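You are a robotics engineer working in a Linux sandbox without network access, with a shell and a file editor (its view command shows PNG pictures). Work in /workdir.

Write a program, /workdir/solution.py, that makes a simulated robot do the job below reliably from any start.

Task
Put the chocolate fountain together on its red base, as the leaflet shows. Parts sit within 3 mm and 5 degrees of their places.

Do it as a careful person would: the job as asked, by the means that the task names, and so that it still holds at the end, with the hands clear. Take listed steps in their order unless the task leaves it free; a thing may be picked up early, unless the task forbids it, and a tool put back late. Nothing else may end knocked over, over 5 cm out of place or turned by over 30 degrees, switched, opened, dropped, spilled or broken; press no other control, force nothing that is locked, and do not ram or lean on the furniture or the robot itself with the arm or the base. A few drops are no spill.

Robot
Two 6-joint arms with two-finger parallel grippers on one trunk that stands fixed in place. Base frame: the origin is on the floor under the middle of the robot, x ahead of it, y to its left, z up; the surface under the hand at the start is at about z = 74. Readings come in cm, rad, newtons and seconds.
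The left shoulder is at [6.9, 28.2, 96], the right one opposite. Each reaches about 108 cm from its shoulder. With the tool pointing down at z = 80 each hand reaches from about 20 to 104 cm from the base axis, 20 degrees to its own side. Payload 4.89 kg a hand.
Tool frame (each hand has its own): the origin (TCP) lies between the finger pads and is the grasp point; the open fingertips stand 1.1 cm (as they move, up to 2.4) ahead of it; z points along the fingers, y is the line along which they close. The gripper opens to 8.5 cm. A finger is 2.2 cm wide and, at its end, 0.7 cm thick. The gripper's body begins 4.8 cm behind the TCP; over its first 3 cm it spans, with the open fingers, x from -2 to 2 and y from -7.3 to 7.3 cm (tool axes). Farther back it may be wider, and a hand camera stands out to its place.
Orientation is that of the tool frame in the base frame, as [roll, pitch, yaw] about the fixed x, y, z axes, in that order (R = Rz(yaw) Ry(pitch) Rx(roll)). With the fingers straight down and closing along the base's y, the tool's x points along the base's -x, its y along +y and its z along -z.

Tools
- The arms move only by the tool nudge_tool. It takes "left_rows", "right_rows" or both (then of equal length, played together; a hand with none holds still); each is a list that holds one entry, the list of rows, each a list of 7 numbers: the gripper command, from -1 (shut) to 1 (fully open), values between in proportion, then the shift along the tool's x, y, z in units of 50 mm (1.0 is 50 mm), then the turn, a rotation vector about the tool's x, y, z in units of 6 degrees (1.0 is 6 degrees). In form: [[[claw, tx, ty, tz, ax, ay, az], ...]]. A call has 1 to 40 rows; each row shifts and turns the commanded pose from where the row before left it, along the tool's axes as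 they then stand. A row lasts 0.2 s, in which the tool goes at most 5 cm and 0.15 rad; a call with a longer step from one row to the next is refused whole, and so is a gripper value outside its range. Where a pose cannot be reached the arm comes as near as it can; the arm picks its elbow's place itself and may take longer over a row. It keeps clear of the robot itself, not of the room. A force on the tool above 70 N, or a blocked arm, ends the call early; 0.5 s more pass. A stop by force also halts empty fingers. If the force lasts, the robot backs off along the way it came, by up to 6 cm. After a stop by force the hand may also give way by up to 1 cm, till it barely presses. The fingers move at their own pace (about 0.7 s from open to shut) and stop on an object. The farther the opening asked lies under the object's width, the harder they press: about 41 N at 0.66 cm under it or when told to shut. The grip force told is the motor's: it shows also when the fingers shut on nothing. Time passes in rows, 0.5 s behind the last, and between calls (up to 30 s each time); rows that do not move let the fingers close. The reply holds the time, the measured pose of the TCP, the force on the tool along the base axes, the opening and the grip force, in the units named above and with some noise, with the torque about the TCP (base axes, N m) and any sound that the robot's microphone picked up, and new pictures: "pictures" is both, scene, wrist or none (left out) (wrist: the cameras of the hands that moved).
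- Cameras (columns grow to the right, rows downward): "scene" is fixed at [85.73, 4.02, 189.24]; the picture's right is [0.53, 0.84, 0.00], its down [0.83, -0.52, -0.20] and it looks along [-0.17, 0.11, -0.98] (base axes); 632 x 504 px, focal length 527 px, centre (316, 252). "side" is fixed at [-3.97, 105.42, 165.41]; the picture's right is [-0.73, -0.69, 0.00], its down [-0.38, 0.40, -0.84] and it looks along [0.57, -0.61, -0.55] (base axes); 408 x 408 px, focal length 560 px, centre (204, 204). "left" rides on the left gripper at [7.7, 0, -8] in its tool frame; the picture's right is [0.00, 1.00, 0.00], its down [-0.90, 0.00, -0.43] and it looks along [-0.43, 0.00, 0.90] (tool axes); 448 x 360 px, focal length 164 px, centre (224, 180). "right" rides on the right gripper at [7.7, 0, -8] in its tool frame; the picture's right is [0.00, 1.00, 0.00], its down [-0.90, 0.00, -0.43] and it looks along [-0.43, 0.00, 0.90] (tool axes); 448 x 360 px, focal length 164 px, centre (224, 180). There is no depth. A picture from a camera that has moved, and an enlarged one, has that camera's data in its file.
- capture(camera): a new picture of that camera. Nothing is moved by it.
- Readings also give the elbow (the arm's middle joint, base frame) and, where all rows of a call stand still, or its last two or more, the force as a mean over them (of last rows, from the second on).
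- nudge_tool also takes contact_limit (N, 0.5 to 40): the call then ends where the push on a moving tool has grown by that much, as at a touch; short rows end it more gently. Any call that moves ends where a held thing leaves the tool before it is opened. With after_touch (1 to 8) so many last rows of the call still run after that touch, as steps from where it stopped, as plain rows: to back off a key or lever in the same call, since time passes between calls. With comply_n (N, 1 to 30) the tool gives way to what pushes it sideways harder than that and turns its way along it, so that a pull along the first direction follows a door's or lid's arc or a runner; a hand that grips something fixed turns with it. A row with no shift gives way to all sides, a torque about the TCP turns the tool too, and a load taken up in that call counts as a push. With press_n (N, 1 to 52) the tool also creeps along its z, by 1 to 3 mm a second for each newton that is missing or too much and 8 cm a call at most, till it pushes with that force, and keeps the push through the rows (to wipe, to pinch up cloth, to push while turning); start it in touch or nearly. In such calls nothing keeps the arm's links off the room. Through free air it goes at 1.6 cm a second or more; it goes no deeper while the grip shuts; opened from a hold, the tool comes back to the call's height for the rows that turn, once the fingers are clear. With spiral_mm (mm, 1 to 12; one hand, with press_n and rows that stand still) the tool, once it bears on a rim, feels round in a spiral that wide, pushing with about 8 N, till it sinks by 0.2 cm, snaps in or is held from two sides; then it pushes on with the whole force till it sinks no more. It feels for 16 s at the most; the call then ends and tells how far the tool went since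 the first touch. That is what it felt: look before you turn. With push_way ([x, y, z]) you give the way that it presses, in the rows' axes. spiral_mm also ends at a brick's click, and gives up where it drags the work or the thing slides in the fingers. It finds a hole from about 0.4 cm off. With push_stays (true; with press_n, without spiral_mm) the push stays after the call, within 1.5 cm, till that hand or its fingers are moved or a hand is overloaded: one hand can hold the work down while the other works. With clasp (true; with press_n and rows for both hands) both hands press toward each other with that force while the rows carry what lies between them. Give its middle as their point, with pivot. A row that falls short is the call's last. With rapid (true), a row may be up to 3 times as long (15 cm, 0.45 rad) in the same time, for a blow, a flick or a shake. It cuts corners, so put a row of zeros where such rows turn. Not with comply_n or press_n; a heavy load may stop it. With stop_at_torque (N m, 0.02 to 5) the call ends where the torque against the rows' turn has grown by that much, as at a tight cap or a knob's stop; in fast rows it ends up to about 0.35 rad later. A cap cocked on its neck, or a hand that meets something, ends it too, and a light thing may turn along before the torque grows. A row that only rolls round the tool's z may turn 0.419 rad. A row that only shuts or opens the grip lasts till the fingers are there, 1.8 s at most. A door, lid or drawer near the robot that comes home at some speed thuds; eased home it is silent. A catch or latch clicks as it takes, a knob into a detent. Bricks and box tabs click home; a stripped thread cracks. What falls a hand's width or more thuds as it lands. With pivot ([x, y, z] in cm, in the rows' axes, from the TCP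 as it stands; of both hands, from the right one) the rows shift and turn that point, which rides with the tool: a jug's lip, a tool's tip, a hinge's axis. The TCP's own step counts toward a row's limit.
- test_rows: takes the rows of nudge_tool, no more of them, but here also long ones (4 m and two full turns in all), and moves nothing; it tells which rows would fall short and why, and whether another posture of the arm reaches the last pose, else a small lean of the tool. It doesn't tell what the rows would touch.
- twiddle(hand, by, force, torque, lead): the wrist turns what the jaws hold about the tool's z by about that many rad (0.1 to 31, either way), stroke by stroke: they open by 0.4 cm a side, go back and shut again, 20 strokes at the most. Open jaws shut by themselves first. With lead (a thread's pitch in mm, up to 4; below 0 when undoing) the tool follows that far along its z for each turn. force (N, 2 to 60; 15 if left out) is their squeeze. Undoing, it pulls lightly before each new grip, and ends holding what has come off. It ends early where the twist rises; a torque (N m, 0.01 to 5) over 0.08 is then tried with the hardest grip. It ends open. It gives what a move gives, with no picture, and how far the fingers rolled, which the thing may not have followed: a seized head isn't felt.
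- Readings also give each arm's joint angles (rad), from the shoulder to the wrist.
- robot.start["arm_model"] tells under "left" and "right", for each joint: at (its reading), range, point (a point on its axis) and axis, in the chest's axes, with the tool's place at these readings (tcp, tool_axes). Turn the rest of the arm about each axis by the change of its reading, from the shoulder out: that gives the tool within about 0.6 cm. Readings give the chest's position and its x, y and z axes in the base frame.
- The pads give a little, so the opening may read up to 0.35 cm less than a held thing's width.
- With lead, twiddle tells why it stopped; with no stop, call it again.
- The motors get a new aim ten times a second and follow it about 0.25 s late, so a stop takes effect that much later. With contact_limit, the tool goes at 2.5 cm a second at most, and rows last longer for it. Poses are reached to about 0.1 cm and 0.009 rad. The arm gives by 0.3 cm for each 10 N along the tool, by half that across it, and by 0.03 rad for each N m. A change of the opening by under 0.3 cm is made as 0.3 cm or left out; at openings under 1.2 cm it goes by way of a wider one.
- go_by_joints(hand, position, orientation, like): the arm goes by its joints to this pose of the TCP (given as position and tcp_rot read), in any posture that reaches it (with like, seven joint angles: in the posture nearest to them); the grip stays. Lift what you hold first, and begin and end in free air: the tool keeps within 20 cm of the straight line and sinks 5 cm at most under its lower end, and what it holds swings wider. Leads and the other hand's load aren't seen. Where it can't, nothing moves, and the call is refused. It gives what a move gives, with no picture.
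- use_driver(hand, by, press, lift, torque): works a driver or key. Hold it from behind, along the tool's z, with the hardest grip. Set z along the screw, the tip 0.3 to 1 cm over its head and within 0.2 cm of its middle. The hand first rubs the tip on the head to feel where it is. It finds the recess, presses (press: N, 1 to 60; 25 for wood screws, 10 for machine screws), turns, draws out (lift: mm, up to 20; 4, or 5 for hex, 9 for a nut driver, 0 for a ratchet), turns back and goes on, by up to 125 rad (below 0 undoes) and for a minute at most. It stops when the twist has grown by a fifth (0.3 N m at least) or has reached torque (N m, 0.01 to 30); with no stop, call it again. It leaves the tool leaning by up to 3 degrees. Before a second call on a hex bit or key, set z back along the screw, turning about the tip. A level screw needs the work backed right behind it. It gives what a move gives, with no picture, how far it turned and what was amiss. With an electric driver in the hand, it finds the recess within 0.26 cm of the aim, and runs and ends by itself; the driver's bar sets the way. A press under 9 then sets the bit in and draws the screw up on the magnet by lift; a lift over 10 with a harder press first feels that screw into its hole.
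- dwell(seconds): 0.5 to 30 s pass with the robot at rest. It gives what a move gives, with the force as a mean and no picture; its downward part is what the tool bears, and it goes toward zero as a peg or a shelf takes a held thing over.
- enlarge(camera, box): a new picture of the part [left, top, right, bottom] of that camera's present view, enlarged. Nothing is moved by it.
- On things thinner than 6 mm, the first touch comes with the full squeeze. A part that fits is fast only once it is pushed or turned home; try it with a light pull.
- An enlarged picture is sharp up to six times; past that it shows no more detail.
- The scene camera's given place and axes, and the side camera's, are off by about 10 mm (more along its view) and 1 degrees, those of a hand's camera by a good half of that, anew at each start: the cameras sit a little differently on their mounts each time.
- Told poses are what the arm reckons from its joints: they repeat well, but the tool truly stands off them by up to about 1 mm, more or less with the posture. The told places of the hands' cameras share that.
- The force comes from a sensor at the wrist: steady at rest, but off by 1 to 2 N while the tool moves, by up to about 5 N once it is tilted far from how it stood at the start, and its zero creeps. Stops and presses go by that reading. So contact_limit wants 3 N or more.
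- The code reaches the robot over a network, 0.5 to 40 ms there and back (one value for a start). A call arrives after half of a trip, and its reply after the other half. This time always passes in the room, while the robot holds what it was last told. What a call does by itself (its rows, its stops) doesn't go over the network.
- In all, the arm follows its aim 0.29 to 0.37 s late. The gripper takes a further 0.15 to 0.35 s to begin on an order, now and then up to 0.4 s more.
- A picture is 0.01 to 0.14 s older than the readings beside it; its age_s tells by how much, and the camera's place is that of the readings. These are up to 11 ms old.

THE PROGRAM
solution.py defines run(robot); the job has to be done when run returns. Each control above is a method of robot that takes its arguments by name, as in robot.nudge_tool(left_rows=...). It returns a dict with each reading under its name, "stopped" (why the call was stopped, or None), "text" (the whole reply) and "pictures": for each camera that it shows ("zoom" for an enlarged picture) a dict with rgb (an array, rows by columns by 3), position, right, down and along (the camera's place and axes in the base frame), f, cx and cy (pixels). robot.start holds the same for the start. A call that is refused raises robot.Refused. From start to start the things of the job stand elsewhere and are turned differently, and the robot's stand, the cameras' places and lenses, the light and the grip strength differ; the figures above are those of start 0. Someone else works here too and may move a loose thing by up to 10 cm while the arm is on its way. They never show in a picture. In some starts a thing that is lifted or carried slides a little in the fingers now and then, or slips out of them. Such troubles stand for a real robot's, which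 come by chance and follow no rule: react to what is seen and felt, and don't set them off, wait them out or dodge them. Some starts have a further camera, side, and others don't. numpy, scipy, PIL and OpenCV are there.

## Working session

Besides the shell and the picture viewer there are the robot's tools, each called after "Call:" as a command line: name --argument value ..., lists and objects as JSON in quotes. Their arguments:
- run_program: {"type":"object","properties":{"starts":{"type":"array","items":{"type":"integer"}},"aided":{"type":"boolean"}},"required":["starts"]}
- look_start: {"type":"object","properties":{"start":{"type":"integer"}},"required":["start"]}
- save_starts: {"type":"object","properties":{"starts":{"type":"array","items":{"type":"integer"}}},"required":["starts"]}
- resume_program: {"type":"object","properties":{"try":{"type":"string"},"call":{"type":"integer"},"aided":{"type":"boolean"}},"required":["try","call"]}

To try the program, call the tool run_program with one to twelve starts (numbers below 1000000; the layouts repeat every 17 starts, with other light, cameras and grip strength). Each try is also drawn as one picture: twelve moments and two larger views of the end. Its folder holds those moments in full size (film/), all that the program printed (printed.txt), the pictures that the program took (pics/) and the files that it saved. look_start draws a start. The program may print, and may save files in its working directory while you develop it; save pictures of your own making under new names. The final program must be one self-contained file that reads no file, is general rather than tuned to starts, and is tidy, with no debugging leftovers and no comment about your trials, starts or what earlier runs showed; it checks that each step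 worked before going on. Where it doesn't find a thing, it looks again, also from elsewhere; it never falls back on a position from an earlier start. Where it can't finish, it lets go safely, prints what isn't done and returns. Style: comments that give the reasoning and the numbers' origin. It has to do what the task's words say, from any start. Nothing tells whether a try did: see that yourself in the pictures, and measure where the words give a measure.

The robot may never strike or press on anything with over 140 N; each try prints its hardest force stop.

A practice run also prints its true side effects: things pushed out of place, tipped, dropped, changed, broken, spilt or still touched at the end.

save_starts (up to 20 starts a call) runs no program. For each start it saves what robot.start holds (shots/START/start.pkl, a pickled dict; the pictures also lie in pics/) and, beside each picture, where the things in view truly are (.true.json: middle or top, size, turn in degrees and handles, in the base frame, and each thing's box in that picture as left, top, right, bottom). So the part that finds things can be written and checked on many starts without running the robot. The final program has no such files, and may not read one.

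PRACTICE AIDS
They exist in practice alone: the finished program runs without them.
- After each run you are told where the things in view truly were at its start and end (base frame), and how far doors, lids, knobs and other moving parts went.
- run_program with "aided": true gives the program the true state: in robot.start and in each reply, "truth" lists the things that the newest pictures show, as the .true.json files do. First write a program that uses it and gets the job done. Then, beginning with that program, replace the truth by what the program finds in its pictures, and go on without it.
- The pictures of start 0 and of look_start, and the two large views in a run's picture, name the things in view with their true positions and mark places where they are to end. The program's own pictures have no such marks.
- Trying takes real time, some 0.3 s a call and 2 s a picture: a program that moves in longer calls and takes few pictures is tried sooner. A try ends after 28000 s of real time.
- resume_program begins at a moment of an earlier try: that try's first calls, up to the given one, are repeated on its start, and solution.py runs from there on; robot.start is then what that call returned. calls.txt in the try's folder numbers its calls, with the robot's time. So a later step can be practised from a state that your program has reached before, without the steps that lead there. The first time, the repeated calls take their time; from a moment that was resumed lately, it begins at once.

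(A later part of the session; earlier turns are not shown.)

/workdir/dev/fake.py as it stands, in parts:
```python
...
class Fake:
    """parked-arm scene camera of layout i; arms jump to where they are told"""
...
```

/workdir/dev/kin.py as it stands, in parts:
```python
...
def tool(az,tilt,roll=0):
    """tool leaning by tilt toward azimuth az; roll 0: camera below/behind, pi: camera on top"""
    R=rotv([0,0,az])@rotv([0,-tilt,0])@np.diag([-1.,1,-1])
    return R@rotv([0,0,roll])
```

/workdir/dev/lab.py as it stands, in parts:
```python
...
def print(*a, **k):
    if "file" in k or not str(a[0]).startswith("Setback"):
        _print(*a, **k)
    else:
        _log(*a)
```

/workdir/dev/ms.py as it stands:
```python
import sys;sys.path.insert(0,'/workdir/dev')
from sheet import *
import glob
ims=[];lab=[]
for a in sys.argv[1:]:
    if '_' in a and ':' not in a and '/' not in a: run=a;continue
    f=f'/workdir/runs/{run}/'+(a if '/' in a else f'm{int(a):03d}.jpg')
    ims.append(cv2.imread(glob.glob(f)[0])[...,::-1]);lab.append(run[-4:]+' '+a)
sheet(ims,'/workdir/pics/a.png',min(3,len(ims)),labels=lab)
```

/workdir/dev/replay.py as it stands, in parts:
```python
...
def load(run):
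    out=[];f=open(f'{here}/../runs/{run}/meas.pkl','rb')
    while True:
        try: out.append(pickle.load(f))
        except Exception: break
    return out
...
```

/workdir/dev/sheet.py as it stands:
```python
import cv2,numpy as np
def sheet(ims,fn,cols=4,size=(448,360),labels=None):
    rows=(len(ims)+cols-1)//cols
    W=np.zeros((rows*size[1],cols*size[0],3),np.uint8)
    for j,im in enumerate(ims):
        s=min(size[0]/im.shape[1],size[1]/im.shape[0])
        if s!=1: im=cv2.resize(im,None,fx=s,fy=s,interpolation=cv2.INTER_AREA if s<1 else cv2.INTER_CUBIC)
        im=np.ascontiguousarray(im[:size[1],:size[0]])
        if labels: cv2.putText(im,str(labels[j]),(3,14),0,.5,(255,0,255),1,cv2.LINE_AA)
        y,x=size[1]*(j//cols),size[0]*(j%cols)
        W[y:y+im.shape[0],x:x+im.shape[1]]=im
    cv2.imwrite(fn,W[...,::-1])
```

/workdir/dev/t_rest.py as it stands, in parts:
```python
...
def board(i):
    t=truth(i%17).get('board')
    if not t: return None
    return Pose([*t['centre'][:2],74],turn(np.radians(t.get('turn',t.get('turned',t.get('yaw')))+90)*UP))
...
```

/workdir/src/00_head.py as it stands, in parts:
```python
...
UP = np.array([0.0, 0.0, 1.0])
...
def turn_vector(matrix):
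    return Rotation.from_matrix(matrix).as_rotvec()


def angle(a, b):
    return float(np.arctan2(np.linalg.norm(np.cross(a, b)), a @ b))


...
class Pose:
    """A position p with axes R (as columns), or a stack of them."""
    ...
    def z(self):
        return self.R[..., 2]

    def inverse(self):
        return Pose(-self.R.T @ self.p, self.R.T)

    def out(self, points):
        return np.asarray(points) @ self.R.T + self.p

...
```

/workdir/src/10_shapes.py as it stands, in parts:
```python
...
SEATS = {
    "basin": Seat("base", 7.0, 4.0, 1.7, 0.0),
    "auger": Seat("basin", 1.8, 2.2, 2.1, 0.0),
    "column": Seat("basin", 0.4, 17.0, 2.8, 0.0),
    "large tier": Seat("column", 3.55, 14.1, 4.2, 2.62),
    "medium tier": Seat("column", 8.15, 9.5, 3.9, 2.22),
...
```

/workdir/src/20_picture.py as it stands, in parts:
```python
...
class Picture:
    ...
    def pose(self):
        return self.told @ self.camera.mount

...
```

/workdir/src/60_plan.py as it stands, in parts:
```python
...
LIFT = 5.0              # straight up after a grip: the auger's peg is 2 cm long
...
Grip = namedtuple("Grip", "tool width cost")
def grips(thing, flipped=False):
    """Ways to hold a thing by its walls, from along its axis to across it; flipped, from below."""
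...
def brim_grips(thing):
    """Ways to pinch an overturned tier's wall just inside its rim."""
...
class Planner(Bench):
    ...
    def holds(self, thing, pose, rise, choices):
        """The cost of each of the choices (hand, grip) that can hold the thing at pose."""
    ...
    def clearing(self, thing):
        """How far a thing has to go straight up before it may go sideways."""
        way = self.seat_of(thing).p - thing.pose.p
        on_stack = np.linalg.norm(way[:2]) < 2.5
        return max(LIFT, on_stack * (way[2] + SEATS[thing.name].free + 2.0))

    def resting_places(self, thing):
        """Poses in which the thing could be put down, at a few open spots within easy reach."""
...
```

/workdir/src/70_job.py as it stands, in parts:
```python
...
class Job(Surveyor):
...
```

```bash
cd /workdir; ./build.sh; cat dev/t_upset.py dev/replay.py dev/resume.py dev/lab.py dev/fake.py dev/story.py
```

```text
1861 solution.py
from t_plan import *
rng=np.random.default_rng(int(sys.argv[1]))
cases=[('crown',2),('crown',1),('large tier',2),('medium tier',2),('small tier',2),('medium tier',1),('small tier',1),('auger',1),('column',1)]
if len(sys.argv)>2: cases=[cases[int(c)] for c in sys.argv[2:]]
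for n,k in cases:
    i=rng.integers(17);f,b=setup(i);t=time.time()
    for m in SEATS:
        if m==n: break
        b.things[m].pose=b.seat_of(b.things[m]);b.things[m].seated=True
    T=b.things[n];home=T.middle;L=T.rests[k]
    while True:
        s=rng.uniform(0,.8);p=home*(1-s)+b.things['base'].middle*s+rng.normal(size=3)*6;p[2]=b.floor(p)+T.shape.level(L)
        T.pose=posed(T.shape,p,np.sin(L)*heading(rng.uniform(0,7))+np.cos(L)*UP);B=T.shape.balls()
        if min((sh.distance(pl.into(T.pose.out(B[:,:3])))-B[:,3]).min() for sh,pl in b.others(T))>0.5 and np.ptp(b.floor(T.pose.out(T.shape.hull())))==0: break
    out=f'{i} {n} {L:.1f} at {p[:2].round()} base+{np.linalg.norm((p-b.things["base"].middle)[:2]):.0f}'
    try:
        for _ in range(4):
            h,g,stop=b.plan(T)
            c,tool=b.stance(h,T,g,T.pose,LIFT);b.go(h,backed_off(tool));h.set_opening(gape(g));h.straight(tool)
            h.set_opening(g.width);h.take(T);h.straight(tool.shifted(LIFT*UP))
            goal,rise=(stop,LIFT) if stop else (b.seat_of(T),SEATS[n].free+2)
            c2,tool2=b.stance(h,T,g,goal,rise);b.go(h,tool2.shifted(rise*UP));h.straight(tool2)
            h.load=None;h.set_opening(gape(g));h.straight(backed_off(tool2))
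            out+=f" |{h.name[0]} w{g.width:.1f} el {np.degrees(np.arcsin(-tool.z[2])):.0f}>{np.degrees(np.arcsin(-tool2.z[2])):.0f} c {c:.1f} {c2:.1f}"+(f" lean {angle(stop.z,UP):.1f}" if stop else ' seated')
            if not stop: break
            a=angle(stop.z,UP);r=0 if a<1.1 else min(T.rests[1],1.64)
            T.pose=posed(T.shape,T.middle+(T.shape.level(r)-T.shape.level(a))*UP,np.sin(r)*unit(stop.z*[1,1,0])+np.cos(r)*UP)
    except Mishap as e: out+=f' FAIL {e}'
    print(out,f'cpu {time.time()-t:.0f}',flush=True)
from lib import *
class Cam:
    def __init__(s,name,mount): s.name,s.mount,s.hand=name,mount,name!='scene'
def load(run):
    out=[];f=open(f'{here}/../runs/{run}/meas.pkl','rb')
    while True:
        try: out.append(pickle.load(f))
        except Exception: break
    return out
TH=make_things()
def pic(m,mount=None):
    R=m['told'][1]
    d=dict(rgb=cv2.imdecode(m['png'],1),right=R[:,0],down=R[:,1],along=R[:,2],position=m['told'][0],f=m['f'],cx=m['centre'][0]+.5,cy=m['centre'][1]+.5)
    return Picture(d,Cam(m['cam'],Pose(*(mount or m['mount']))),[(Balls(c,r),Pose([0,0,0])) for c,r in m['covers']])
def others(m): return [(TH[n].shape,Pose(p,R)) for n,p,R in m['others'] if n]
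# python3 dev/resume.py RUN CALL [extra dev files] : builds a solution.py that goes on from the state saved at that call
import sys,pickle,base64,zlib,subprocess
run,call=sys.argv[1],int(sys.argv[2]);f=open(f'/workdir/runs/{run}/states.pkl','rb');S=[]
while True:
    try:S.append(pickle.load(f))
    except EOFError:break
print([(s['call'],s['at'][0]) for s in S])
s=[s for s in S if s['call']==call][0];start=pickle.load(open(f'/workdir/runs/{run}/start.pkl','rb'))
blob=base64.b64encode(zlib.compress(pickle.dumps((s,start)))).decode()
open('/workdir/dev/_resume.py','w').write(f'''
import base64, zlib
_saved, _start = _pickle.loads(zlib.decompress(base64.b64decode("{blob}")))
for _p in _start["pictures"].values():
    _p["rgb"] = np.zeros(_p["rgb"], np.uint8)
_init0 = Job.__init__


def _resumed(self, robot):
    robot.start = _start
    _init0(self, robot)
    P = lambda p: p and Pose(*p)
    s = _saved
    _state.update(job=self, calls=s["call"], t=s["t"])
    self.board, self.setbacks, self.looks = P(s["board"]), s["setbacks"], s["looks"]
    for n, t in self.things.items():
        t.pose, t.seated, t.fell = P(s["things"][n][0]), *s["things"][n][1:]
    for c in [self.scene] + [h.camera for h in self.hands]:
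        c.mount = P(s["mounts"][c.name])
    for h, d in zip(self.hands, s["hands"]):
        h.pose, h.aim, h.held, h.load = P(d["pose"]), P(d["aim"]), P(d["held"]), self.things.get(d["load"])
        h.__dict__.update(d["plain"])
    if s["at"] == "recover":
        self.recover()


Job.__init__ = _resumed
''')
subprocess.run(['/workdir/build.sh','dev/debug.py',*sys.argv[3:],'dev/_resume.py'])
# ---- drop lab: lets parts fall on purpose, to exercise the recovery
_rng = np.random.default_rng()
_MODES = {"basin": {"none": 2, "transit": 1, "stack": 1}, "auger": {"transit": 1, "stack": 2},
          "column": {"none": 3, "transit": 1, "stack": 2}, "large tier": {"stack": 1, "flip": 1},
          "medium tier": {"stack": 1, "flip": 1}, "small tier": {"stack": 1, "flip": 1}, "crown": {"stack": 1, "flip": 1}}
_dropped = set()
_seat = Job.seat


def _lab_seat(self, hand, tool):
    thing = hand.load
    if thing.name in _dropped:
        return _seat(self, hand, tool)
    _dropped.add(thing.name)
    w = _MODES[thing.name]
    mode = _rng.choice(list(w), p=np.array(list(w.values())) / sum(w.values()))
    if mode == "none":
        return _seat(self, hand, tool)
    hover = tool.shifted((SEATS[thing.name].free + 2.8) * UP)
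    if mode == "transit":
        way = self.route(hand, hover)
        q = np.vstack([np.linspace(a, b, 20) for a, b in zip(way, way[1:])])
        p = hand.frames(q)[0].p
        s = np.r_[0, np.cumsum(np.linalg.norm(np.diff(p, axis=0), axis=1))]
        k = np.searchsorted(s, _rng.uniform(.1, .8) * s[-1])
        hand.by_joints(way[:k // 20 + 1] + [q[k]])
    elif mode == "stack":
        way = unit((hand.pose.p - hover.p) * [1, 1, 0])
        self.go(hand, hover.shifted(_rng.uniform(1.5, 9) * turn(_rng.normal() * .5 * UP) @ way))
    else:
        grip = Grip(hand.held.inverse(), hand.opening, 0.0)
        for _ in range(200):
            lean = _rng.uniform(2.2, 2.7)
            pose = posed(thing.shape, thing.middle * [1, 1, 0] + (86 + _rng.uniform(0, 4)) * UP, np.sin(lean) * heading(_rng.uniform(0, 7)) + np.cos(lean) * UP)
            st = self.stance(hand, thing, grip, pose, 1.0)
            if st:
                self.go(hand, st[1])
                break
    _log("LAB drop", thing.name, mode, thing.middle, "lean", round(angle(thing.pose.z, UP), 2), "stack", self.things["base"].pose.p[:2])
    thing.pose, thing.fell = None, True
    hand.let_go()
    raise Mishap(f"lab {thing.name} {mode}")


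Job.seat = _lab_seat
_scatter = scatter
_sc_file = open("scatter.pkl", "wb")


def scatter(picture, shape, spots):
    t = _time.process_time()
    r = _scatter(picture, shape, spots)
    job = _state["job"]
    names = {id(t.shape): t.name for t in job.things.values()}
    name = names[id(shape)]
    tr = _state["truth"].get(name)
    _log("  scatter", name, len(spots), f"cpu {_time.process_time() - t:.1f}", [(round(float(s), 2), p.out(shape.middle).round(1).tolist(), round(angle(p.z, UP), 1)) for s, p in r[:2]], "TRUE", tr and (tr["centre"], tr["tilt"]))
    _pickle.dump(dict(name=name, cam=picture.camera.name, told=(picture.told.p, picture.told.R), mount=(picture.camera.mount.p, picture.camera.mount.R),
                      f=picture.f, centre=picture.centre, png=cv2.imencode(".png", picture.rgb)[1], spots=spots,
                      others=[(names.get(id(s)), p.p, p.R) for s, p in job.others()], covers=[(p.out(b.centres), b.radii) for b, p in picture.covers], truth=tr), _sc_file)
    _sc_file.flush()
    return r


_assemble = Job.assemble


def _lab_assemble(self):
    global TRIES
    TRIES = 6
    while True:
        _assemble(self)
        if not self.to_do() or self.to_do()[0].name in ("base", "basin", "column"):
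            return
        thing = self.to_do()[0]
        _log("LAB gave up", thing.name)
        print("GAVE UP", thing.name)
        self.withdraw()
        keep = thing.pose
        if keep is not None:
            self.things["old " + thing.name] = Thing("old", copy.copy(thing.shape))
            self.things["old " + thing.name].pose = keep
        thing.seated, thing.fell, self.setbacks = True, False, 0
        thing.pose = self.seat_of(thing)
        self.find_stack = lambda cameras: False


Job.assemble = _lab_assemble
_print = print


def print(*a, **k):
    if "file" in k or not str(a[0]).startswith("Setback"):
        _print(*a, **k)
    else:
        _log(*a)
from lib import *
def load_pic(f):
    d=json.load(open(f));d={k:(np.array(v) if isinstance(v,list) else v) for k,v in d.items()}
    d['rgb']=cv2.imread(f[:-5]+'.png')[...,::-1].copy();return d
class Fake:
    """parked-arm scene camera of layout i; arms jump to where they are told"""
    class Refused(Exception): pass
    def __init__(s,i,parked=True):
        s.start=pickle.load(open(f'{here}/../shots/{i}/start.pkl','rb'));s.n=0
        d=glob.glob(f'{here}/../runs/00[56]_start{i}/pics')[0]
        s.full=load_pic(sorted(glob.glob(d+'/*_scene.json'))[-1])
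        H,W=s.full['rgb'].shape[:2]
        s.big=cv2.resize(s.full['rgb'],(4*W,4*H),interpolation=cv2.INTER_CUBIC)
        for f in glob.glob(d+'/*_zoom.json'):
            z=load_pic(f);x=int(round(4*s.full['cx']-z['cx']));y=int(round(4*s.full['cy']-z['cy']))
            s.big[y:y+H,x:x+W]=z['rgb']
        s.tool={}
        for h in('left','right'):
            s.tool[h]=Pose(s.start[h+'_position'],Rotation.from_euler('xyz',s.start[h+'_tcp_rot']).as_matrix())
        s.rows=0
    def capture(s,camera): s.n+=1;return {'pictures':{camera:s.full}}
    def enlarge(s,camera,box):
        s.n+=1;H,W=s.full['rgb'].shape[:2];l,t,r,b=box;k=min(W/(r-l),H/(b-t))
        src=s.big if k>=3.5 else cv2.GaussianBlur(s.big,(0,0),1.2/k)
        M=np.array([[k/4,0,-k*l+k/8-.5],[0,k/4,-k*t+k/8-.5]])
        z=dict(s.full);z['rgb']=cv2.warpAffine(src,M,(W,H),flags=cv2.INTER_LINEAR,borderMode=cv2.BORDER_REPLICATE)
        z['f']=z['f']*k;z['cx']=(z['cx']-l)*k;z['cy']=(z['cy']-t)*k
        return {'pictures':{'zoom':z}}
    def nudge_tool(s,left_rows=None,right_rows=None,**kw):
        h='left' if left_rows else 'right';rows=(left_rows or right_rows)[0];s.rows+=len(rows)+4
        for r in rows:
            r=np.array(r);assert np.linalg.norm(r[1:4])<=1 and np.linalg.norm(r[4:])*np.radians(6)<=.15,r
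            s.tool[h]=s.tool[h]@Pose(r[1:4]*5,turn(r[4:]*np.radians(6)))
        q,_=Arm(h,s.start).joints(s.tool[h])
        return {'stopped':None,h+'_position':s.tool[h].p,h+'_tcp_rot':Rotation.from_matrix(s.tool[h].R).as_euler('xyz'),h+'_joint angles':np.insert(q,2,0),h+'_opening':(r[0]+1)/2*8.5,h+'_wrist_force':[0,0,0]}
import sys,re,glob
for run in sys.argv[1:]:
  for f in sorted(glob.glob(f'/workdir/runs/{run}*/log.txt')):
    print('==',f.split('/')[-2]);out=''
    for l in open(f):
        l=re.sub(r'\s+',' ',l.strip());c=re.match(r'\[.*?c(\d+)\] (.*)',l)
        if not c: continue
        c,l=c.groups()
        if l.startswith('LAB drop'): out+=f'\n DROP c{c} '+' '.join(l.split('[')[0].split()[2:])
        elif l.startswith('PEEK'):
            m=re.match(r'PEEK (\S+) (\S+).*?(\d+)\)$',l);out+=(f' {m[1]}:' if m[2]=='held' else '>')+m[3] if m else '>?'
        elif l.startswith('plan:'):
            m=re.match(r'plan: (\w)\w+ (\S+) (\S+) (.*) cpu',l);z=re.search(r'([-\d.]+) ?\]\)\)',m[4]);out+=f' [{m[1]}{m[2]}/{float(m[3]):.1f}'+(f' via {float(z[1]):.1f}' if z else '')+']'
        elif l.startswith('Setback') and 'lab' not in l: out+=f' !c{c} '+l[9:].replace('the ','').replace('hand ','')[:32]+'!'
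        elif l.startswith('LOOK_FOR'): out+=' LOOK'
        elif l.startswith('CRASH'): out+=' CRASH'
        elif l.startswith('STOPPED') and 'contact' not in l and 'touch' not in l: out+=' <'+l[8:50]+'>'
        elif l.startswith('LAB end') or l.startswith('LAB gave'): out+=' => '+l[4:]
    print(out.strip('\n'))
```

```bash
cd /workdir; python3 dev/story.py 013; cat dev/t_plan.py dev/lib.py dev/ed.py
```

```text
== 013_start112
 [l50/4.0]
 DROP c86 small tier !c107 no can take small tier to its se! LOOK !c128 no can take small tier to its se! LOOK !c159 no can take small tier to its se! LOOK [l50/4.0] !c193 left does not see small tier! LOOK !c222 no can take small tier to its se! LOOK !c243 no can take small tier to its se! => end small tier False 7 [l50/4.6]
 DROP c259 medium tier [l-143/0.6 via 0.5] !c294 no can take medium tier to its s! !c296 no can take medium tier to its s! !c298 no can take medium tier to its s! [l-159/0.6 via 0.5] <stopped in row 9 (left hand): the force on> p001:57>42>61>130 LOOK [l-143/0.6 via 0.5] !c376 no can take medium tier to its s! !c378 no can take medium tier to its s! => end medium tier False 7 <stopped in row 25 (left hand): the force o> p005:130>129>129>129 [l40/5.4]
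 DROP c402 crown !c423 no can take crown to its seat! LOOK [l40/5.4] !c458 left does not see crown! LOOK [l70/5.4] !c515 left does not see crown! LOOK !c606 crown is not to be seen! LOOK !c691 crown is not to be seen! LOOK !c785 no can take crown to its seat! => end crown False 7
== 013_start113
 [l40/4.0]
 DROP c86 small tier [l80/4.0] <stopped in row 9 (left hand): the force on> p001:35>0>0>0 => end small tier True 2 [l40/5.4]
 DROP c164 crown [l-80/5.4] CRASH
== 013_start114
 [l40/5.4]
 DROP c86 crown [l50/5.4] <stopped in row 9 (left hand): the force on> p001:0>0>0>0 => end crown True 2 [l40/4.6]
 DROP c149 medium tier [l-143/0.6 via 0.7] [l-149/0.7 via 0.7] <stopped in row 10 (left hand): the force o> p005:45>36>45>180 [l-143/0.6 via 0.7] [l-132/0.6 via 0.7] <stopped in row 10 (left hand): the force o> p009:45>34>45>180 [l-143/0.6 via 0.7] [l155/0.5 via 0.7] <stopped in row 10 (left hand): the force o> p013:46>33>44>180 [l-143/0.6 via 0.7] [l-133/0.6 via 0.7] <stopped in row 12 (left hand): the force o> p017:41>30>40>180 [l-143/0.6 via 0.7] [l-130/0.6 via 0.7] <stopped in row 4 (left hand): the held thi> !c366 medium tier slipped out of finge! [l-143/0.6 via 0.7] [l134/0.7 via 0.7] <stopped in row 9 (left hand): the force on> p021:45>33>45>180 => end medium tier False 7 [l40/5.2] <stopped in row 8 (left hand): the held thi> !c441 large tier slipped out of finger! [l40/5.2] <stopped in row 8 (left hand): the held thi> !c472 large tier slipped out of finger! [l40/5.2]
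 DROP c502 large tier [l40/5.2] <stopped in row 10 (left hand): the force o> p025:0>0>0>0 => end large tier True 4
== 013_start115
 [l40/5.4]
 DROP c86 crown [l30/5.4] <stopped in row 9 (left hand): the force on> p001:0>0>0>0 => end crown True 2 [l40/5.2]
 DROP c149 large tier [l-139/0.6 via 0.7] [l137/0.5 via 0.7] p005:45>30>38>173 [l-139/0.6 via 0.8] [l-140/0.6 via 0.7] <stopped in row 11 (left hand): the force o> p009:44>29>34>0 [l40/5.2] <stopped in row 9 (left hand): the force on> p013:0>0>0>0 => end large tier True 4 [l40/4.0]
 DROP c301 small tier [l40/4.0] <stopped in row 9 (left hand): the force on> p017:0>0>0>0 => end small tier True 2
== 013_start116
 [l40/4.6] <stopped in row 7 (left hand): the held thi> !c91 medium tier slipped out of finge! [l40/4.6]
 DROP c125 medium tier [l-143/0.6 via 0.7] [l149/0.5 via 0.7] <stopped in row 11 (left hand): the force o> p001:42>30>40>180 [l-143/0.6 via 0.7] [l132/0.5 via 0.7] <stopped in row 12 (left hand): the force o> p005:44>29>39>180 [l-143/0.6 via 0.7] [l163/0.6 via 0.7] <stopped in row 9 (left hand): the force on> p009:45>34>44>130 [l-80/4.6] <stopped in row 9 (left hand): the force on> p013:34>0>0>0 => end medium tier True 6 [l40/5.2] <stopped in row 6 (left hand): the held thi> !c355 large tier slipped out of finger! [l40/5.2]
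 DROP c389 large tier [l-139/0.6 via 0.7] [l140/0.5 via 0.7] p017:43>28>35>144 [l-139/0.6 via 0.7] [l136/0.5 via 0.5] <stopped in row 10 (left hand): the force o> p021:57>44>54>16 [l40/5.2] <stopped in row 9 (left hand): the force on> p025:0>0>0>0 => end large tier True 5 [l40/4.0]
 DROP c565 small tier [l40/4.0] CRASH
== 013_start117
 [l40/5.2]
 DROP c87 large tier [l-80/5.2] !c117 large tier does not lie as plann! LOOK [l-80/5.2] !c149 large tier does not lie as plann! LOOK [l-139/0.6 via 0.5] [l-155/0.5 via 0.5] <stopped in row 11 (left hand): the force o> p001:57>47>57>15 [l40/5.2] <stopped in row 9 (left hand): the force on> p005:0>0>0>0 => end large tier True 5 [l40/4.0]
 DROP c270 small tier [l40/4.0] CRASH
from fake import *
def setup(i):
    f=Fake(i);b=Planner(f);tr=truth(i)
    for h in b.hands: h.pose=h.aim=f.tool[h.name]=h.rest;h.q=h.joints(h.rest)[0]
    p=b.scene.picture(b.covers());b.board=find_board(p);L=b.things['leaflet']
    L.pose=find_leaflet(p,L.shape,b.colours(p)[1],b.board)
    fn=f'survey{i}.pkl'
    if not os.path.exists(fn):
        b.search(p,[b.things[n] for n in BY_SIZE]);pickle.dump({n:b.things[n].pose.z for n in BY_SIZE},open(fn,'wb'))
    ax=pickle.load(open(fn,'rb'))
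    for n in BY_SIZE: b.things[n].pose=posed(b.things[n].shape,np.array(tr[n]['centre']),ax[n] if tr[n]['tilt']>3 else UP)
    b.things['stand'].pose=b.things['auger'].pose.shifted(-.6*UP);b.things['base'].seated=True
    return f,b
def lean(g): return round(np.degrees(np.arctan2(g.tool.z[0],-g.tool.z[2])))
if __name__=='__main__':
  for i in map(int,sys.argv[1:] or range(17)):
    f,b=setup(i);out=f'{i}';t=time.time()
    for n in SEATS:
        T=b.things[n]
        try:
            while not T.seated:
                h,g,stop=b.plan(T)
                c,tool=b.stance(h,T,g,T.pose,LIFT);b.go(h,backed_off(tool));h.set_opening(gape(g));h.straight(tool)
                h.load,h.held=T,h.pose.inverse()@T.pose;h.set_opening(g.width);h.straight(tool.shifted(LIFT*UP))
                goal,rise=(stop,LIFT) if stop else (b.seat_of(T),SEATS[n].free+2)
                c2,tool=b.stance(h,T,g,goal,rise);W=h.frames(np.array(b.route(h,tool.shifted(rise*UP))))[0].p;out+=' '+'>'.join(f'{w[2]:.0f}' for w in W)*(n in('column','large tier'));b.go(h,tool.shifted(rise*UP));h.straight(tool)
                h.load=None;h.set_opening(gape(g));h.straight(backed_off(tool));T.seated=not stop
                out+=(n=='column')*f" |{n[:3]} {h.name[0]}{lean(g)}/{g.width/2:.1f} {c:.1f} {c2:.1f}"+(f" via {T.middle.round(0)}{T.pose.z.round(1)}" if stop else '')
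        except Mishap as e:
            out+=f' |{n} FAIL {e}';h.load=None;T.pose=b.seat_of(T);T.seated=True
    print(out,f'{f.rows*.2:.0f}s cpu {time.time()-t:.0f}',flush=True)
import glob,os,sys
here=_here=os.path.dirname(os.path.abspath(__file__))
for _f in sorted(glob.glob(_here+'/../src/[0-9]*.py')): exec(compile(open(_f).read(),_f,'exec'))
import pickle,time,json
from sheet import sheet
def draw(pic,items,im=None,spacing=5.,k=1):
    im=pic.rgb.copy() if im is None else im
    if k!=1 and im.shape[0]==pic.rgb.shape[0]: im=cv2.resize(im,None,fx=k,fy=k,interpolation=cv2.INTER_CUBIC)
    for sh,po in items:
        u,n=pic.trace(*pic.edges(sh,po,items,spacing))
        if not len(u): continue
        w,wo=pic.nearest_edges(u,n,2)
        for p,ok in zip(u,(wo>.3)&(np.abs(w)<1.25)): cv2.circle(im,tuple((((p+.5)*k-.5)*16).astype(int)),14,(0,255,0) if ok else (255,0,255),-1,cv2.LINE_AA,4)
    return im
NAMES={'fountain base':'base','fountain basin':'basin','spiral auger':'auger','fountain column':'column','large fountain tier':'large tier','medium fountain tier':'medium tier','small fountain tier':'small tier','fountain crown':'crown','fountain leaflet':'leaflet','blue fountain board':'board'}
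def truth(i):
    th={}
    for f in glob.glob(f'{_here}/../shots/{i}/pics/*.true.json'):
        for t in json.load(open(f))['things']: th[NAMES[t['name']]]=t
    return th
def sub(path, old, new):
    path='/workdir/src/'+path
    s=open(path).read()
    assert s.count(old)==1, (path, old[:60], s.count(old))
    open(path,'w').write(s.replace(old,new))
def between(path, start, end, new):
    path='/workdir/src/'+path
    s=open(path).read()
    a=s.index(start); b=s.index(end,a) if end else len(s)
    open(path,'w').write(s[:a]+new+s[b:])
```

```bash
cd /workdir; cat > dev/state.py <<'E'
# offline: rebuild a Job from runs/RUN/states.pkl at a call
from fake import *
def states(run):
    f=open(f'{here}/../runs/{run}/states.pkl','rb');S=[]
    while True:
        try:S.append(pickle.load(f))
        except EOFError:break
    return S
def job_at(run,call):
    s=[s for s in states(run) if s['call']>=call][0]
    start=pickle.load(open(f'{here}/../runs/{run}/start.pkl','rb'))
    for p in start['pictures'].values(): p['rgb']=np.zeros(p['rgb'],np.uint8)
    f=Fake.__new__(Fake);f.start=start;f.rows=0;f.tool={}
    j=Job(f);P=lambda p:p and Pose(*p)
    j.board,j.setbacks,j.looks=P(s['board']),s['setbacks'],s['looks']
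    for n,t in j.things.items(): t.pose,t.seated,t.fell=P(s['things'][n][0]),*s['things'][n][1:]
    for c in [j.scene]+[h.camera for h in j.hands]: c.mount=P(s['mounts'][c.name])
    for h,d in zip(j.hands,s['hands']):
        h.pose,h.aim,h.held,h.load=P(d['pose']),P(d['aim']),P(d['held']),j.things.get(d['load']);h.__dict__.update(d['plain']);f.tool[h.name]=h.aim
    return j
def show(j):
    print('board',j.board.p.round(1),np.degrees(turn_vector(j.board.R)[2]).round(0))
    for n,t in j.things.items():
        if t.pose: print(f'  {n:12s}',(t.pose.p if n=='leaflet' else t.middle).round(1),t.pose.z.round(2),round(np.degrees(angle(t.pose.z,UP))),'seated'*t.seated,'fell'*t.fell)
if __name__=='__main__':
    show(job_at(sys.argv[1],int(sys.argv[2])))
E
cd dev; python3 state.py 013_start112 107; python3 state.py 013_start112 294;  python3 state.py 013_start112 423; ls ../runs/013_start112 | grep -v jpg; ls ../runs/013_start112/film
```

```text
board [66.4 10.  74. ] 0.0
  base         [68.7  9.9 80.5] [-0.  0.  1.] 0 seated 
  stand        [ 58.9 -24.9  76.3] [ 0. -0.  1.] 0  
  leaflet      [92.1 40.6 74. ] [0. 0. 1.] 0  
  basin        [ 64.9 -11.5  76.6] [-0. -0.  1.] 0  
  auger        [ 58.9 -24.9  83.4] [ 0. -0.  1.] 0  
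  column       [ 80.3 -21.7  83.8] [-0.  0.  1.] 0  
  large tier   [72.4 28.4 77.2] [-0.  0.  1.] 0  
  medium tier  [60.5 43.6 77.1] [-0.  0.  1.] 0  
  small tier   [57.9 36.8 76.9] [ 0.  0. -1.] 180  fell
  crown        [74.5 45.1 76.8] [-0. -0.  1.] 0  
board [66.4 10.  74. ] 0.0
  base         [68.7  9.9 80.5] [-0.  0.  1.] 0 seated 
  stand        [ 58.9 -24.9  76.3] [ 0. -0.  1.] 0  
  leaflet      [92.1 40.6 74. ] [0. 0. 1.] 0  
  basin        [ 64.9 -11.5  76.6] [-0. -0.  1.] 0  
  auger        [ 58.9 -24.9  83.4] [ 0. -0.  1.] 0  
  column       [ 80.3 -21.7  83.8] [-0.  0.  1.] 0  
  large tier   [72.4 28.4 77.2] [-0.  0.  1.] 0  
  medium tier  [56.3 44.5 82.5] [ 0.03 -0.27 -0.96] 164  fell
  small tier   [58.  36.9 76.8] [ 0.  0. -1.] 180  
  crown        [74.5 45.1 76.8] [-0. -0.  1.] 0  
board [66.4 10.  74. ] 0.0
  base         [68.7  9.9 80.5] [-0.  0.  1.] 0 seated 
  stand        [ 58.9 -24.9  76.3] [ 0. -0.  1.] 0  
  leaflet      [92.1 40.6 74. ] [0. 0. 1.] 0  
  basin        [ 64.9 -11.5  76.6] [-0. -0.  1.] 0  
  auger        [ 58.9 -24.9  83.4] [ 0. -0.  1.] 0  
  column       [ 80.3 -21.7  83.8] [-0.  0.  1.] 0  
  large tier   [72.4 28.4 77.2] [-0.  0.  1.] 0  
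  medium tier  [62.2 47.5 78. ] [ 0.44 -0.63 -0.64] 130  
  small tier   [58.  36.9 76.8] [ 0.  0. -1.] 180  
  crown        [81.2 40.8 77.3] [0.69 0.69 0.23] 77  fell
calls.txt
film
film.png
log.txt
meas.pkl
pics
printed.txt
solution.py
start.pkl
states.pkl
00_0s.png
01_44s.png
02_80s.png
03_141s.png
04_211s.png
05_277s.png
06_399s.png
07_510s.png
08_601s.png
09_696s.png
10_775s.png
11_937s.png
```

```bash
cd /workdir/dev; cat > t_dbg.py <<'E'
from state import *
j=job_at(sys.argv[1],int(sys.argv[2]));T=j.things[sys.argv[3]]
if 'tier' in T.name or T.name=='crown':
    for m in SEATS:
        pass
t=time.time()
ch=list(product(j.hands,grips(T)))
if T.overturned: ch+=product(j.hands,brim_grips(T) if 'tier' in T.name else grips(T,True))
held=[h for h in j.hands if h.load]
if held:
    h=held[0];start={(h,Grip(h.held.inverse(),h.opening,0.)):0};print('held',h.held.inverse().p.round(2),h.held.inverse().R.round(2))
else: start=j.holds(T,T.pose,j.clearing(T),ch)
print(len(start),[(h.name[0],round(g.width,1),round(g.cost,2),round(c,1)) for (h,g),c in start.items()],time.time()-t)
last=None
for p in j.resting_places(T):
    r=j.holds(T,p,LIFT,start)
    k=(tuple(p.out(T.shape.middle)[:2].round()),round(angle(p.z,UP),1))
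    if k!=last: print('\n',k,end=' ');last=k
    print(len(r),end=' ')
print(time.time()-t)
E
python3 t_dbg.py 013_start112 107 "small tier"; python3 t_dbg.py 013_start112 294 "medium tier"; python3 t_dbg.py 013_start112 423 "crown"
```

```text
44 [('l', 0.6, np.float64(0.87), np.float64(1.1)), ('l', 0.6, np.float64(0.7), np.float64(0.9)), ('l', 0.6, np.float64(0.52), np.float64(0.8)), ('l', 0.6, np.float64(0.35), np.float64(0.7)), ('l', 0.6, np.float64(0.17), np.float64(0.8)), ('l', 0.6, np.float64(0.0), np.float64(0.8)), ('l', 0.6, np.float64(0.17), np.float64(0.8)), ('l', 0.6, np.float64(0.35), np.float64(0.8)), ('l', 0.6, np.float64(0.52), np.float64(0.8)), ('l', 0.6, np.float64(0.7), np.float64(0.9)), ('l', 0.6, np.float64(0.87), np.float64(1.0)), ('l', 0.6, np.float64(0.87), np.float64(0.8)), ('l', 0.6, np.float64(0.7), np.float64(0.7)), ('l', 0.6, np.float64(0.52), np.float64(0.7)), ('l', 0.6, np.float64(0.35), np.float64(0.7)), ('l', 0.6, np.float64(0.17), np.float64(0.7)), ('l', 0.6, np.float64(0.0), np.float64(0.7)), ('l', 0.6, np.float64(0.17), np.float64(0.7)), ('l', 0.6, np.float64(0.35), np.float64(0.8)), ('l', 0.6, np.float64(0.52), np.float64(0.8)), ('l', 0.6, np.float64(0.7), np.float64(0.9)), ('l', 0.6, np.float64(0.87), np.float64(0.9)), ('r', 0.6, np.float64(0.87), np.float64(1.6)), ('r', 0.6, np.float64(0.7), np.float64(1.5)), ('r', 0.6, np.float64(0.52), np.float64(1.5)), ('r', 0.6, np.float64(0.35), np.float64(1.5)), ('r', 0.6, np.float64(0.17), np.float64(1.5)), ('r', 0.6, np.float64(0.0), np.float64(1.5)), ('r', 0.6, np.float64(0.17), np.float64(1.5)), ('r', 0.6, np.float64(0.35), np.float64(1.5)), ('r', 0.6, np.float64(0.52), np.float64(1.5)), ('r', 0.6, np.float64(0.7), np.float64(1.6)), ('r', 0.6, np.float64(0.87), np.float64(1.7)), ('r', 0.6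, np.float64(0.87), np.float64(1.8)), ('r', 0.6, np.float64(0.7), np.float64(1.6)), ('r', 0.6, np.float64(0.52), np.float64(1.5)), ('r', 0.6, np.float64(0.35), np.float64(1.5)), ('r', 0.6, np.float64(0.17), np.float64(1.5)), ('r', 0.6, np.float64(0.0), np.float64(1.5)), ('r', 0.6, np.float64(0.17), np.float64(1.5)), ('r', 0.6, np.float64(0.35), np.float64(1.5)), ('r', 0.6, np.float64(0.52), np.float64(1.5)), ('r', 0.6, np.float64(0.7), np.float64(1.5)), ('r', 0.6, np.float64(0.87), np.float64(1.6))] 0.8942055702209473
0.895758867263794
held [ 3.29  4.9  -0.94] [[-0.83 -0.47 -0.31]
 [ 0.56 -0.66 -0.5 ]
 [ 0.03 -0.59  0.81]]
1 [('l', 0.6, 0.0, 0)] 0.0020551681518554688

 ((np.float64(66.0), np.float64(40.0)), 0.6) 0 0 0 0 0 0 0 0 0 0 0 0 
 ((np.float64(66.0), np.float64(40.0)), 0.8) 0 0 0 0 0 0 0 0 0 0 0 0 
 ((np.float64(66.0), np.float64(40.0)), 1.0) 0 0 0 0 0 0 0 0 0 0 0 0 0.11387920379638672
0 [] 0.20744776725769043

 ((np.float64(69.0), np.float64(40.0)), 0.0) 0 
 ((np.float64(69.0), np.float64(40.0)), 1.3) 0 0 0 0 0 0 0 0 0 0 0 0 0.21129107475280762
```

```bash
cd /workdir; grep -n "c1[6-9][0-9]\]" runs/013_start112/log.txt | grep -v rows | cut -c1-190 | head -40; grep -n "c4[2-5][0-9]\]" runs/013_start112/log.txt | grep -v rows | grep "crown" | cut -c1-190 | head -30
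```

```text
175:[ 230.2 c161] FIND_STACK 
176:[ 230.2 c163]   m097 scene base s=0.84 n=439 sp=0.5 mid=[68.71  9.92 80.3 ] d=[-0.09 -0.08 -0.24] ax=[ -0.67  -0.24 100.  ] ERR [ 0.11  0.12 -0.2 ] tilt 0
177:[ 230.2 c164]   m098 scene basin s=0.86 n=843 sp=0.25 mid=[ 64.88 -11.53  76.56] d=[-0.   -0.01 -0.01] ax=[ -0.1   -0.06 100.  ] ERR [-0.02  0.07 -0.04] tilt 0
178:[ 230.2 c165]   m099 scene large tier s=0.95 n=327 sp=0.25 mid=[72.47 28.41 77.11] d=[ 0.03  0.02 -0.09] ax=[ -0.28  -0.29 100.  ] ERR [ 0.07  0.11 -0.09] tilt 0
179:[ 230.2 c166]   m100 scene medium tier s=0.97 n=247 sp=0.25 mid=[60.55 43.63 76.99] d=[ 0.03  0.05 -0.06] ax=[ -0.03   0.05 100.  ] ERR [ 0.05  0.13 -0.01] tilt 0
180:[ 230.2 c167]   m101 scene small tier s=0.89 n=306 sp=0.25 mid=[57.9  36.86 76.75] d=[-0.06  0.01 -0.07] ax=[   0.04   -0.22 -100.  ] ERR [-0.    0.06 -0.05] tilt 180
181:[ 230.2 c168]   m102 scene column s=0.93 n=351 sp=0.25 mid=[ 80.24 -21.74  83.84] d=[-0.02  0.01  0.04] ax=[ -0.17   0.01 100.  ] ERR [-0.06  0.06  0.04] tilt 0
182:[ 230.2 c169]   m103 scene crown s=0.88 n=266 sp=0.25 mid=[74.52 45.05 76.77] d=[-0.01 -0.01  0.02] ax=[ -0.15  -0.04 100.  ] ERR [0.02 0.05 0.07] tilt 0
183:[ 230.2 c170]   m104 scene auger s=0.91 n=154 sp=0.25 mid=[ 58.95 -24.92  83.42] d=[ 0.   -0.    0.02] ax=[  0.01  -0.04 100.  ] ERR [-0.05  0.08  0.02] tilt 0
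184:[ 230.2 c170] LOOK_FOR small tier
186:[ 243.6 c174]   m105 right small tier s=0.03 n=3 sp=0.5 mid=[70.77 45.01 79.94] d=[ 1.1  -0.03  2.6 ] ax=[-94.72  23.76 -21.55] ERR [12.87  8.21  3.14] tilt 180
187:[ 243.6 c175]   m106 right small tier s=0.13 n=28 sp=0.5 mid=[70.93 50.48 76.75] d=[-0.11  0.05  0.08] ax=[-97.1  14.  -19.4] ERR [13.03 13.68 -0.05] tilt 180
188:[ 243.6 c176]   m107 right small tier s=0.12 n=28 sp=0.5 mid=[70.98 49.51 74.65] d=[-0.02 -0.01 -0.21] ax=[37.96  4.34 92.41] ERR [13.08 12.71 -2.15] tilt 180
189:[ 243.6 c177]   m108 right small tier s=0.17 n=34 sp=0.5 mid=[69.72 47.12 76.08] d=[-0.03  0.02  0.1 ] ax=[34.63 12.87 92.93] ERR [11.82 10.32 -0.72] tilt 180
190:[ 243.6 c178]   m109 right small tier s=0.18 n=23 sp=0.5 mid=[70.56 48.42 75.79] d=[ 0.1  -0.04 -0.06] ax=[-59.11  -0.27 -80.66] ERR [12.66 11.62 -1.01] tilt 180
191:[ 243.6 c179]   m110 right small tier s=0.17 n=27 sp=0.5 mid=[70.98 50.97 75.46] d=[ 0.37 -0.17 -0.57] ax=[-58.31  27.97 -76.28] ERR [13.08 14.17 -1.34] tilt 180
192:[ 243.6 c181]   m111 right small tier s=0.60 n=165 sp=0.5 mid=[75.6  16.73 83.74] d=[0.03 0.04 0.03] ax=[67.89  1.67 73.41] ERR [ 17.7  -20.07   6.94] tilt 180
193:[ 243.6 c182]   m112 right small tier s=0.15 n=24 sp=0.5 mid=[70.18 55.08 76.86] d=[ 0.06 -0.02 -0.03] ax=[-94.25  25.68 -21.39] ERR [12.28 18.28  0.06] tilt 180
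194:[ 243.6 c183]   m113 right small tier s=0.23 n=22 sp=0.5 mid=[69.97 52.96 76.86] d=[ 0.52 -0.26 -1.08] ax=[-94.43  23.99 -22.51] ERR [12.07 16.16  0.06] tilt 180
195:[ 243.6 c184]   m114 right small tier s=0.49 n=118 sp=0.5 mid=[78.09  4.99 86.49] d=[ 0.42  0.02 -0.22] ax=[49.47 -0.07 86.91] ERR [ 20.19 -31.81   9.69] tilt 180
196:[ 243.6 c185]   m115 right small tier s=0.64 n=177 sp=0.5 mid=[78.87 12.04 85.1 ] d=[ 0.21 -0.02  0.09] ax=[ 0.7  74.27 66.96] ERR [ 20.97 -24.76   8.3 ] tilt 180
197:[ 243.6 c186]   m116 right small tier s=0.46 n=174 sp=0.5 mid=[73.83 15.   84.89] d=[ 0.06 -0.1  -0.06] ax=[71.27  3.63 70.05] ERR [ 15.93 -21.8    8.09] tilt 180
198:[ 243.6 c186] PLAN small tier
199:[ 243.6 c186]   plan: left 50 4.0 None cpu 1.4
200:[ 243.6 c186] FETCH left small tier 
203:[ 266.3 c188] CHECK_NEIGHBOURS left  small tier
204:[ 266.3 c189]   m117 left large tier s=0.98 n=300 sp=0.6 mid=[72.36 28.44 77.18] d=[-0.08  0.04 -0.01] ax=[  0.03   0.27 100.  ] ERR [-0.04  0.14 -0.02] tilt 0
207:[ 269.6 c192]   m118 left small tier s=0.09 n=268 sp=0.6 mid=[78.8  13.03 83.83] d=[-0.07  0.99 -1.27] ax=[ 3.47 73.24 68.  ] ERR [ 20.9  -23.77   7.03] tilt 180
208:[ 269.6 c193]   m119 left small tier s=0.14 n=163 sp=1.5 mid=[76.19  7.84 87.53] d=[-2.68 -4.2   2.43] ax=[-5.16 73.85 67.23] ERR [ 18.29 -28.96  10.73] tilt 180
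209:[ 269.6 c193] MISHAP in fetch the left hand does not see the small tier
210:[ 269.6 c193] Setback: the left hand does not see the small tier
211:[ 269.6 c193] RECOVER
212:[ 269.6 c193] SURVEY
213:[ 269.6 c193] PARK
215:[ 277.2 c195] FIND_STACK 
216:[ 277.2 c197]   m120 scene base s=0.85 n=439 sp=0.5 mid=[68.71  9.92 80.29] d=[-0.09 -0.08 -0.25] ax=[ -0.69  -0.25 100.  ] ERR [ 0.11  0.12 -0.21] tilt 0
217:[ 277.2 c198]   m121 scene basin s=0.86 n=843 sp=0.25 mid=[ 64.88 -11.53  76.56] d=[-0.   -0.01 -0.01] ax=[ -0.1   -0.07 100.  ] ERR [-0.02  0.07 -0.04] tilt 0
218:[ 277.2 c199]   m122 scene large tier s=0.96 n=327 sp=0.25 mid=[72.45 28.4  77.14] d=[ 0.01  0.   -0.05] ax=[  0.04  -0.08 100.  ] ERR [ 0.05  0.1  -0.06] tilt 0
488:[ 589.2 c420]   m242 scene crown s=0.25 n=217 sp=0.5 mid=[81.65 40.62 76.15] d=[ 0.05 -0.06  0.35] ax=[-1.77 25.71 96.62] ERR [ 0.55 -0.18 -1.15] tilt 78
489:[ 589.2 c421]   m243 scene crown s=0.21 n=256 sp=0.5 mid=[79.87 39.29 79.39] d=[0.27 0.3  1.27] ax=[15.17 17.15 97.34] ERR [-1.23 -1.51  2.09] tilt 78
490:[ 589.2 c422]   m244 scene crown s=0.25 n=238 sp=0.5 mid=[81.55 40.11 78.38] d=[ 0.65 -0.09  1.28] ax=[ 13.91  -1.01 -99.02] ERR [ 0.45 -0.69  1.08] tilt 78
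491:[ 589.2 c423]   m245 scene crown s=0.20 n=194 sp=0.5 mid=[81.38 41.05 75.07] d=[ 0.34 -0.46  0.15] ax=[ 27.34  27.71 -92.11] ERR [ 0.28  0.25 -2.23] tilt 78
492:[ 589.2 c423] PLAN crown
493:[ 589.2 c423] MISHAP in plan no hand can take the crown to its seat
494:[ 589.2 c423] Setback: no hand can take the crown to its seat
505:[ 589.2 c432]   m252 scene crown s=0.65 n=146 sp=0.25 mid=[81.16 40.82 77.3 ] d=[-0.01 -0.02  0.02] ax=[68.91 68.9  22.45] ERR [ 0.06  0.02 -0.  ] tilt 78
507:[ 589.2 c433] LOOK_FOR crown
509:[ 614.1 c437]   m254 right crown s=0.00 n=231 sp=0.5 mid=[46.02 10.27 76.34] d=[ 0.    0.06 -0.13] ax=[95.78 -7.03 27.88] ERR [-35.08 -30.53  -0.96] tilt 78
510:[ 614.1 c438]   m255 right crown s=0.00 n=240 sp=0.5 mid=[46.06 12.99 76.54] d=[-0.13 -0.26  0.21] ax=[96.39 -8.37 25.27] ERR [-35.04 -27.81  -0.76] tilt 78
511:[ 614.1 c439]   m256 right crown s=0.00 n=407 sp=0.5 mid=[45.74 10.84 76.17] d=[ 0.23 -0.4   0.24] ax=[-40.04  -0.56  91.63] ERR [-35.36 -29.96  -1.13] tilt 78
512:[ 614.1 c440]   m257 right crown s=0.00 n=317 sp=0.5 mid=[45.85 10.46 75.61] d=[ 0.02 -0.09  0.4 ] ax=[-13.2   29.81 -94.54] ERR [-35.25 -30.34  -1.69] tilt 78
513:[ 614.1 c441]   m258 right crown s=0.00 n=378 sp=0.5 mid=[46.61 14.27 76.04] d=[1.25 0.68 0.99] ax=[21.43  5.86 97.5 ] ERR [-34.49 -26.53  -1.26] tilt 78
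514:[ 614.1 c442]   m259 right crown s=0.00 n=347 sp=0.5 mid=[45.74 17.04 76.11] d=[ 0.09 -0.19  0.66] ax=[-52.63  -3.27 -84.97] ERR [-35.36 -23.76  -1.19] tilt 78
515:[ 614.1 c444]   m260 right crown s=0.38 n=103 sp=0.5 mid=[76.75  4.92 85.19] d=[ 0.11  0.1  -0.08] ax=[43.42  0.03 90.08] ERR [ -4.35 -35.88   7.89] tilt 78
516:[ 614.1 c445]   m261 right crown s=0.45 n=145 sp=0.5 mid=[74.35  5.16 86.34] d=[-0.02  0.07 -0.01] ax=[43.33 -0.   90.12] ERR [ -6.75 -35.64   9.04] tilt 78
517:[ 614.1 c446]   m262 right crown s=0.37 n=149 sp=0.5 mid=[73.08  3.45 86.95] d=[-0.02  0.05 -0.04] ax=[43.33 -0.17 90.13] ERR [ -8.02 -37.35   9.65] tilt 78
518:[ 614.1 c447]   m263 right crown s=0.57 n=141 sp=0.5 mid=[72.91 17.57 83.36] d=[-0.44  0.08  0.34] ax=[60.08 -0.24 79.94] ERR [ -8.19 -23.23   6.06] tilt 78
519:[ 614.1 c448]   m264 right crown s=0.35 n=139 sp=0.5 mid=[76.95  7.29 85.08] d=[ 0.07 -0.02 -0.1 ] ax=[43.41  0.02 90.09] ERR [ -4.15 -33.51   7.78] tilt 78
520:[ 614.1 c449]   m265 right crown s=0.33 n=160 sp=0.5 mid=[68.9   2.65 86.27] d=[-0.25 -0.09  0.12] ax=[-58.89   0.15 -80.82] ERR [-12.2  -38.15   8.97] tilt 78
521:[ 614.1 c449] PLAN crown
523:[ 614.1 c449] FETCH left crown 
526:[ 636.2 c451] CHECK_NEIGHBOURS left  crown
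532:[ 640.5 c457]   m269 left crown s=0.04 n=408 sp=0.6 mid=[74.18 16.88 82.74] d=[ 1.27 -0.68 -0.62] ax=[63.05  5.6  77.42] ERR [ -6.92 -23.92   5.44] tilt 78
533:[ 640.5 c458]   m270 left crown s=0.14 n=242 sp=1.5 mid=[69.08 14.42 84.12] d=[-3.83 -3.15  0.76] ax=[57.84 -7.34 81.24] ERR [-12.02 -26.38   6.82] tilt 78
534:[ 640.5 c458] MISHAP in fetch the left hand does not see the crown
535:[ 640.5 c458] Setback: the left hand does not see the crown
```

```bash
cd /workdir; python3 dev/ms.py 013_start112 111 115 263 114
```

```text
(no output)
```

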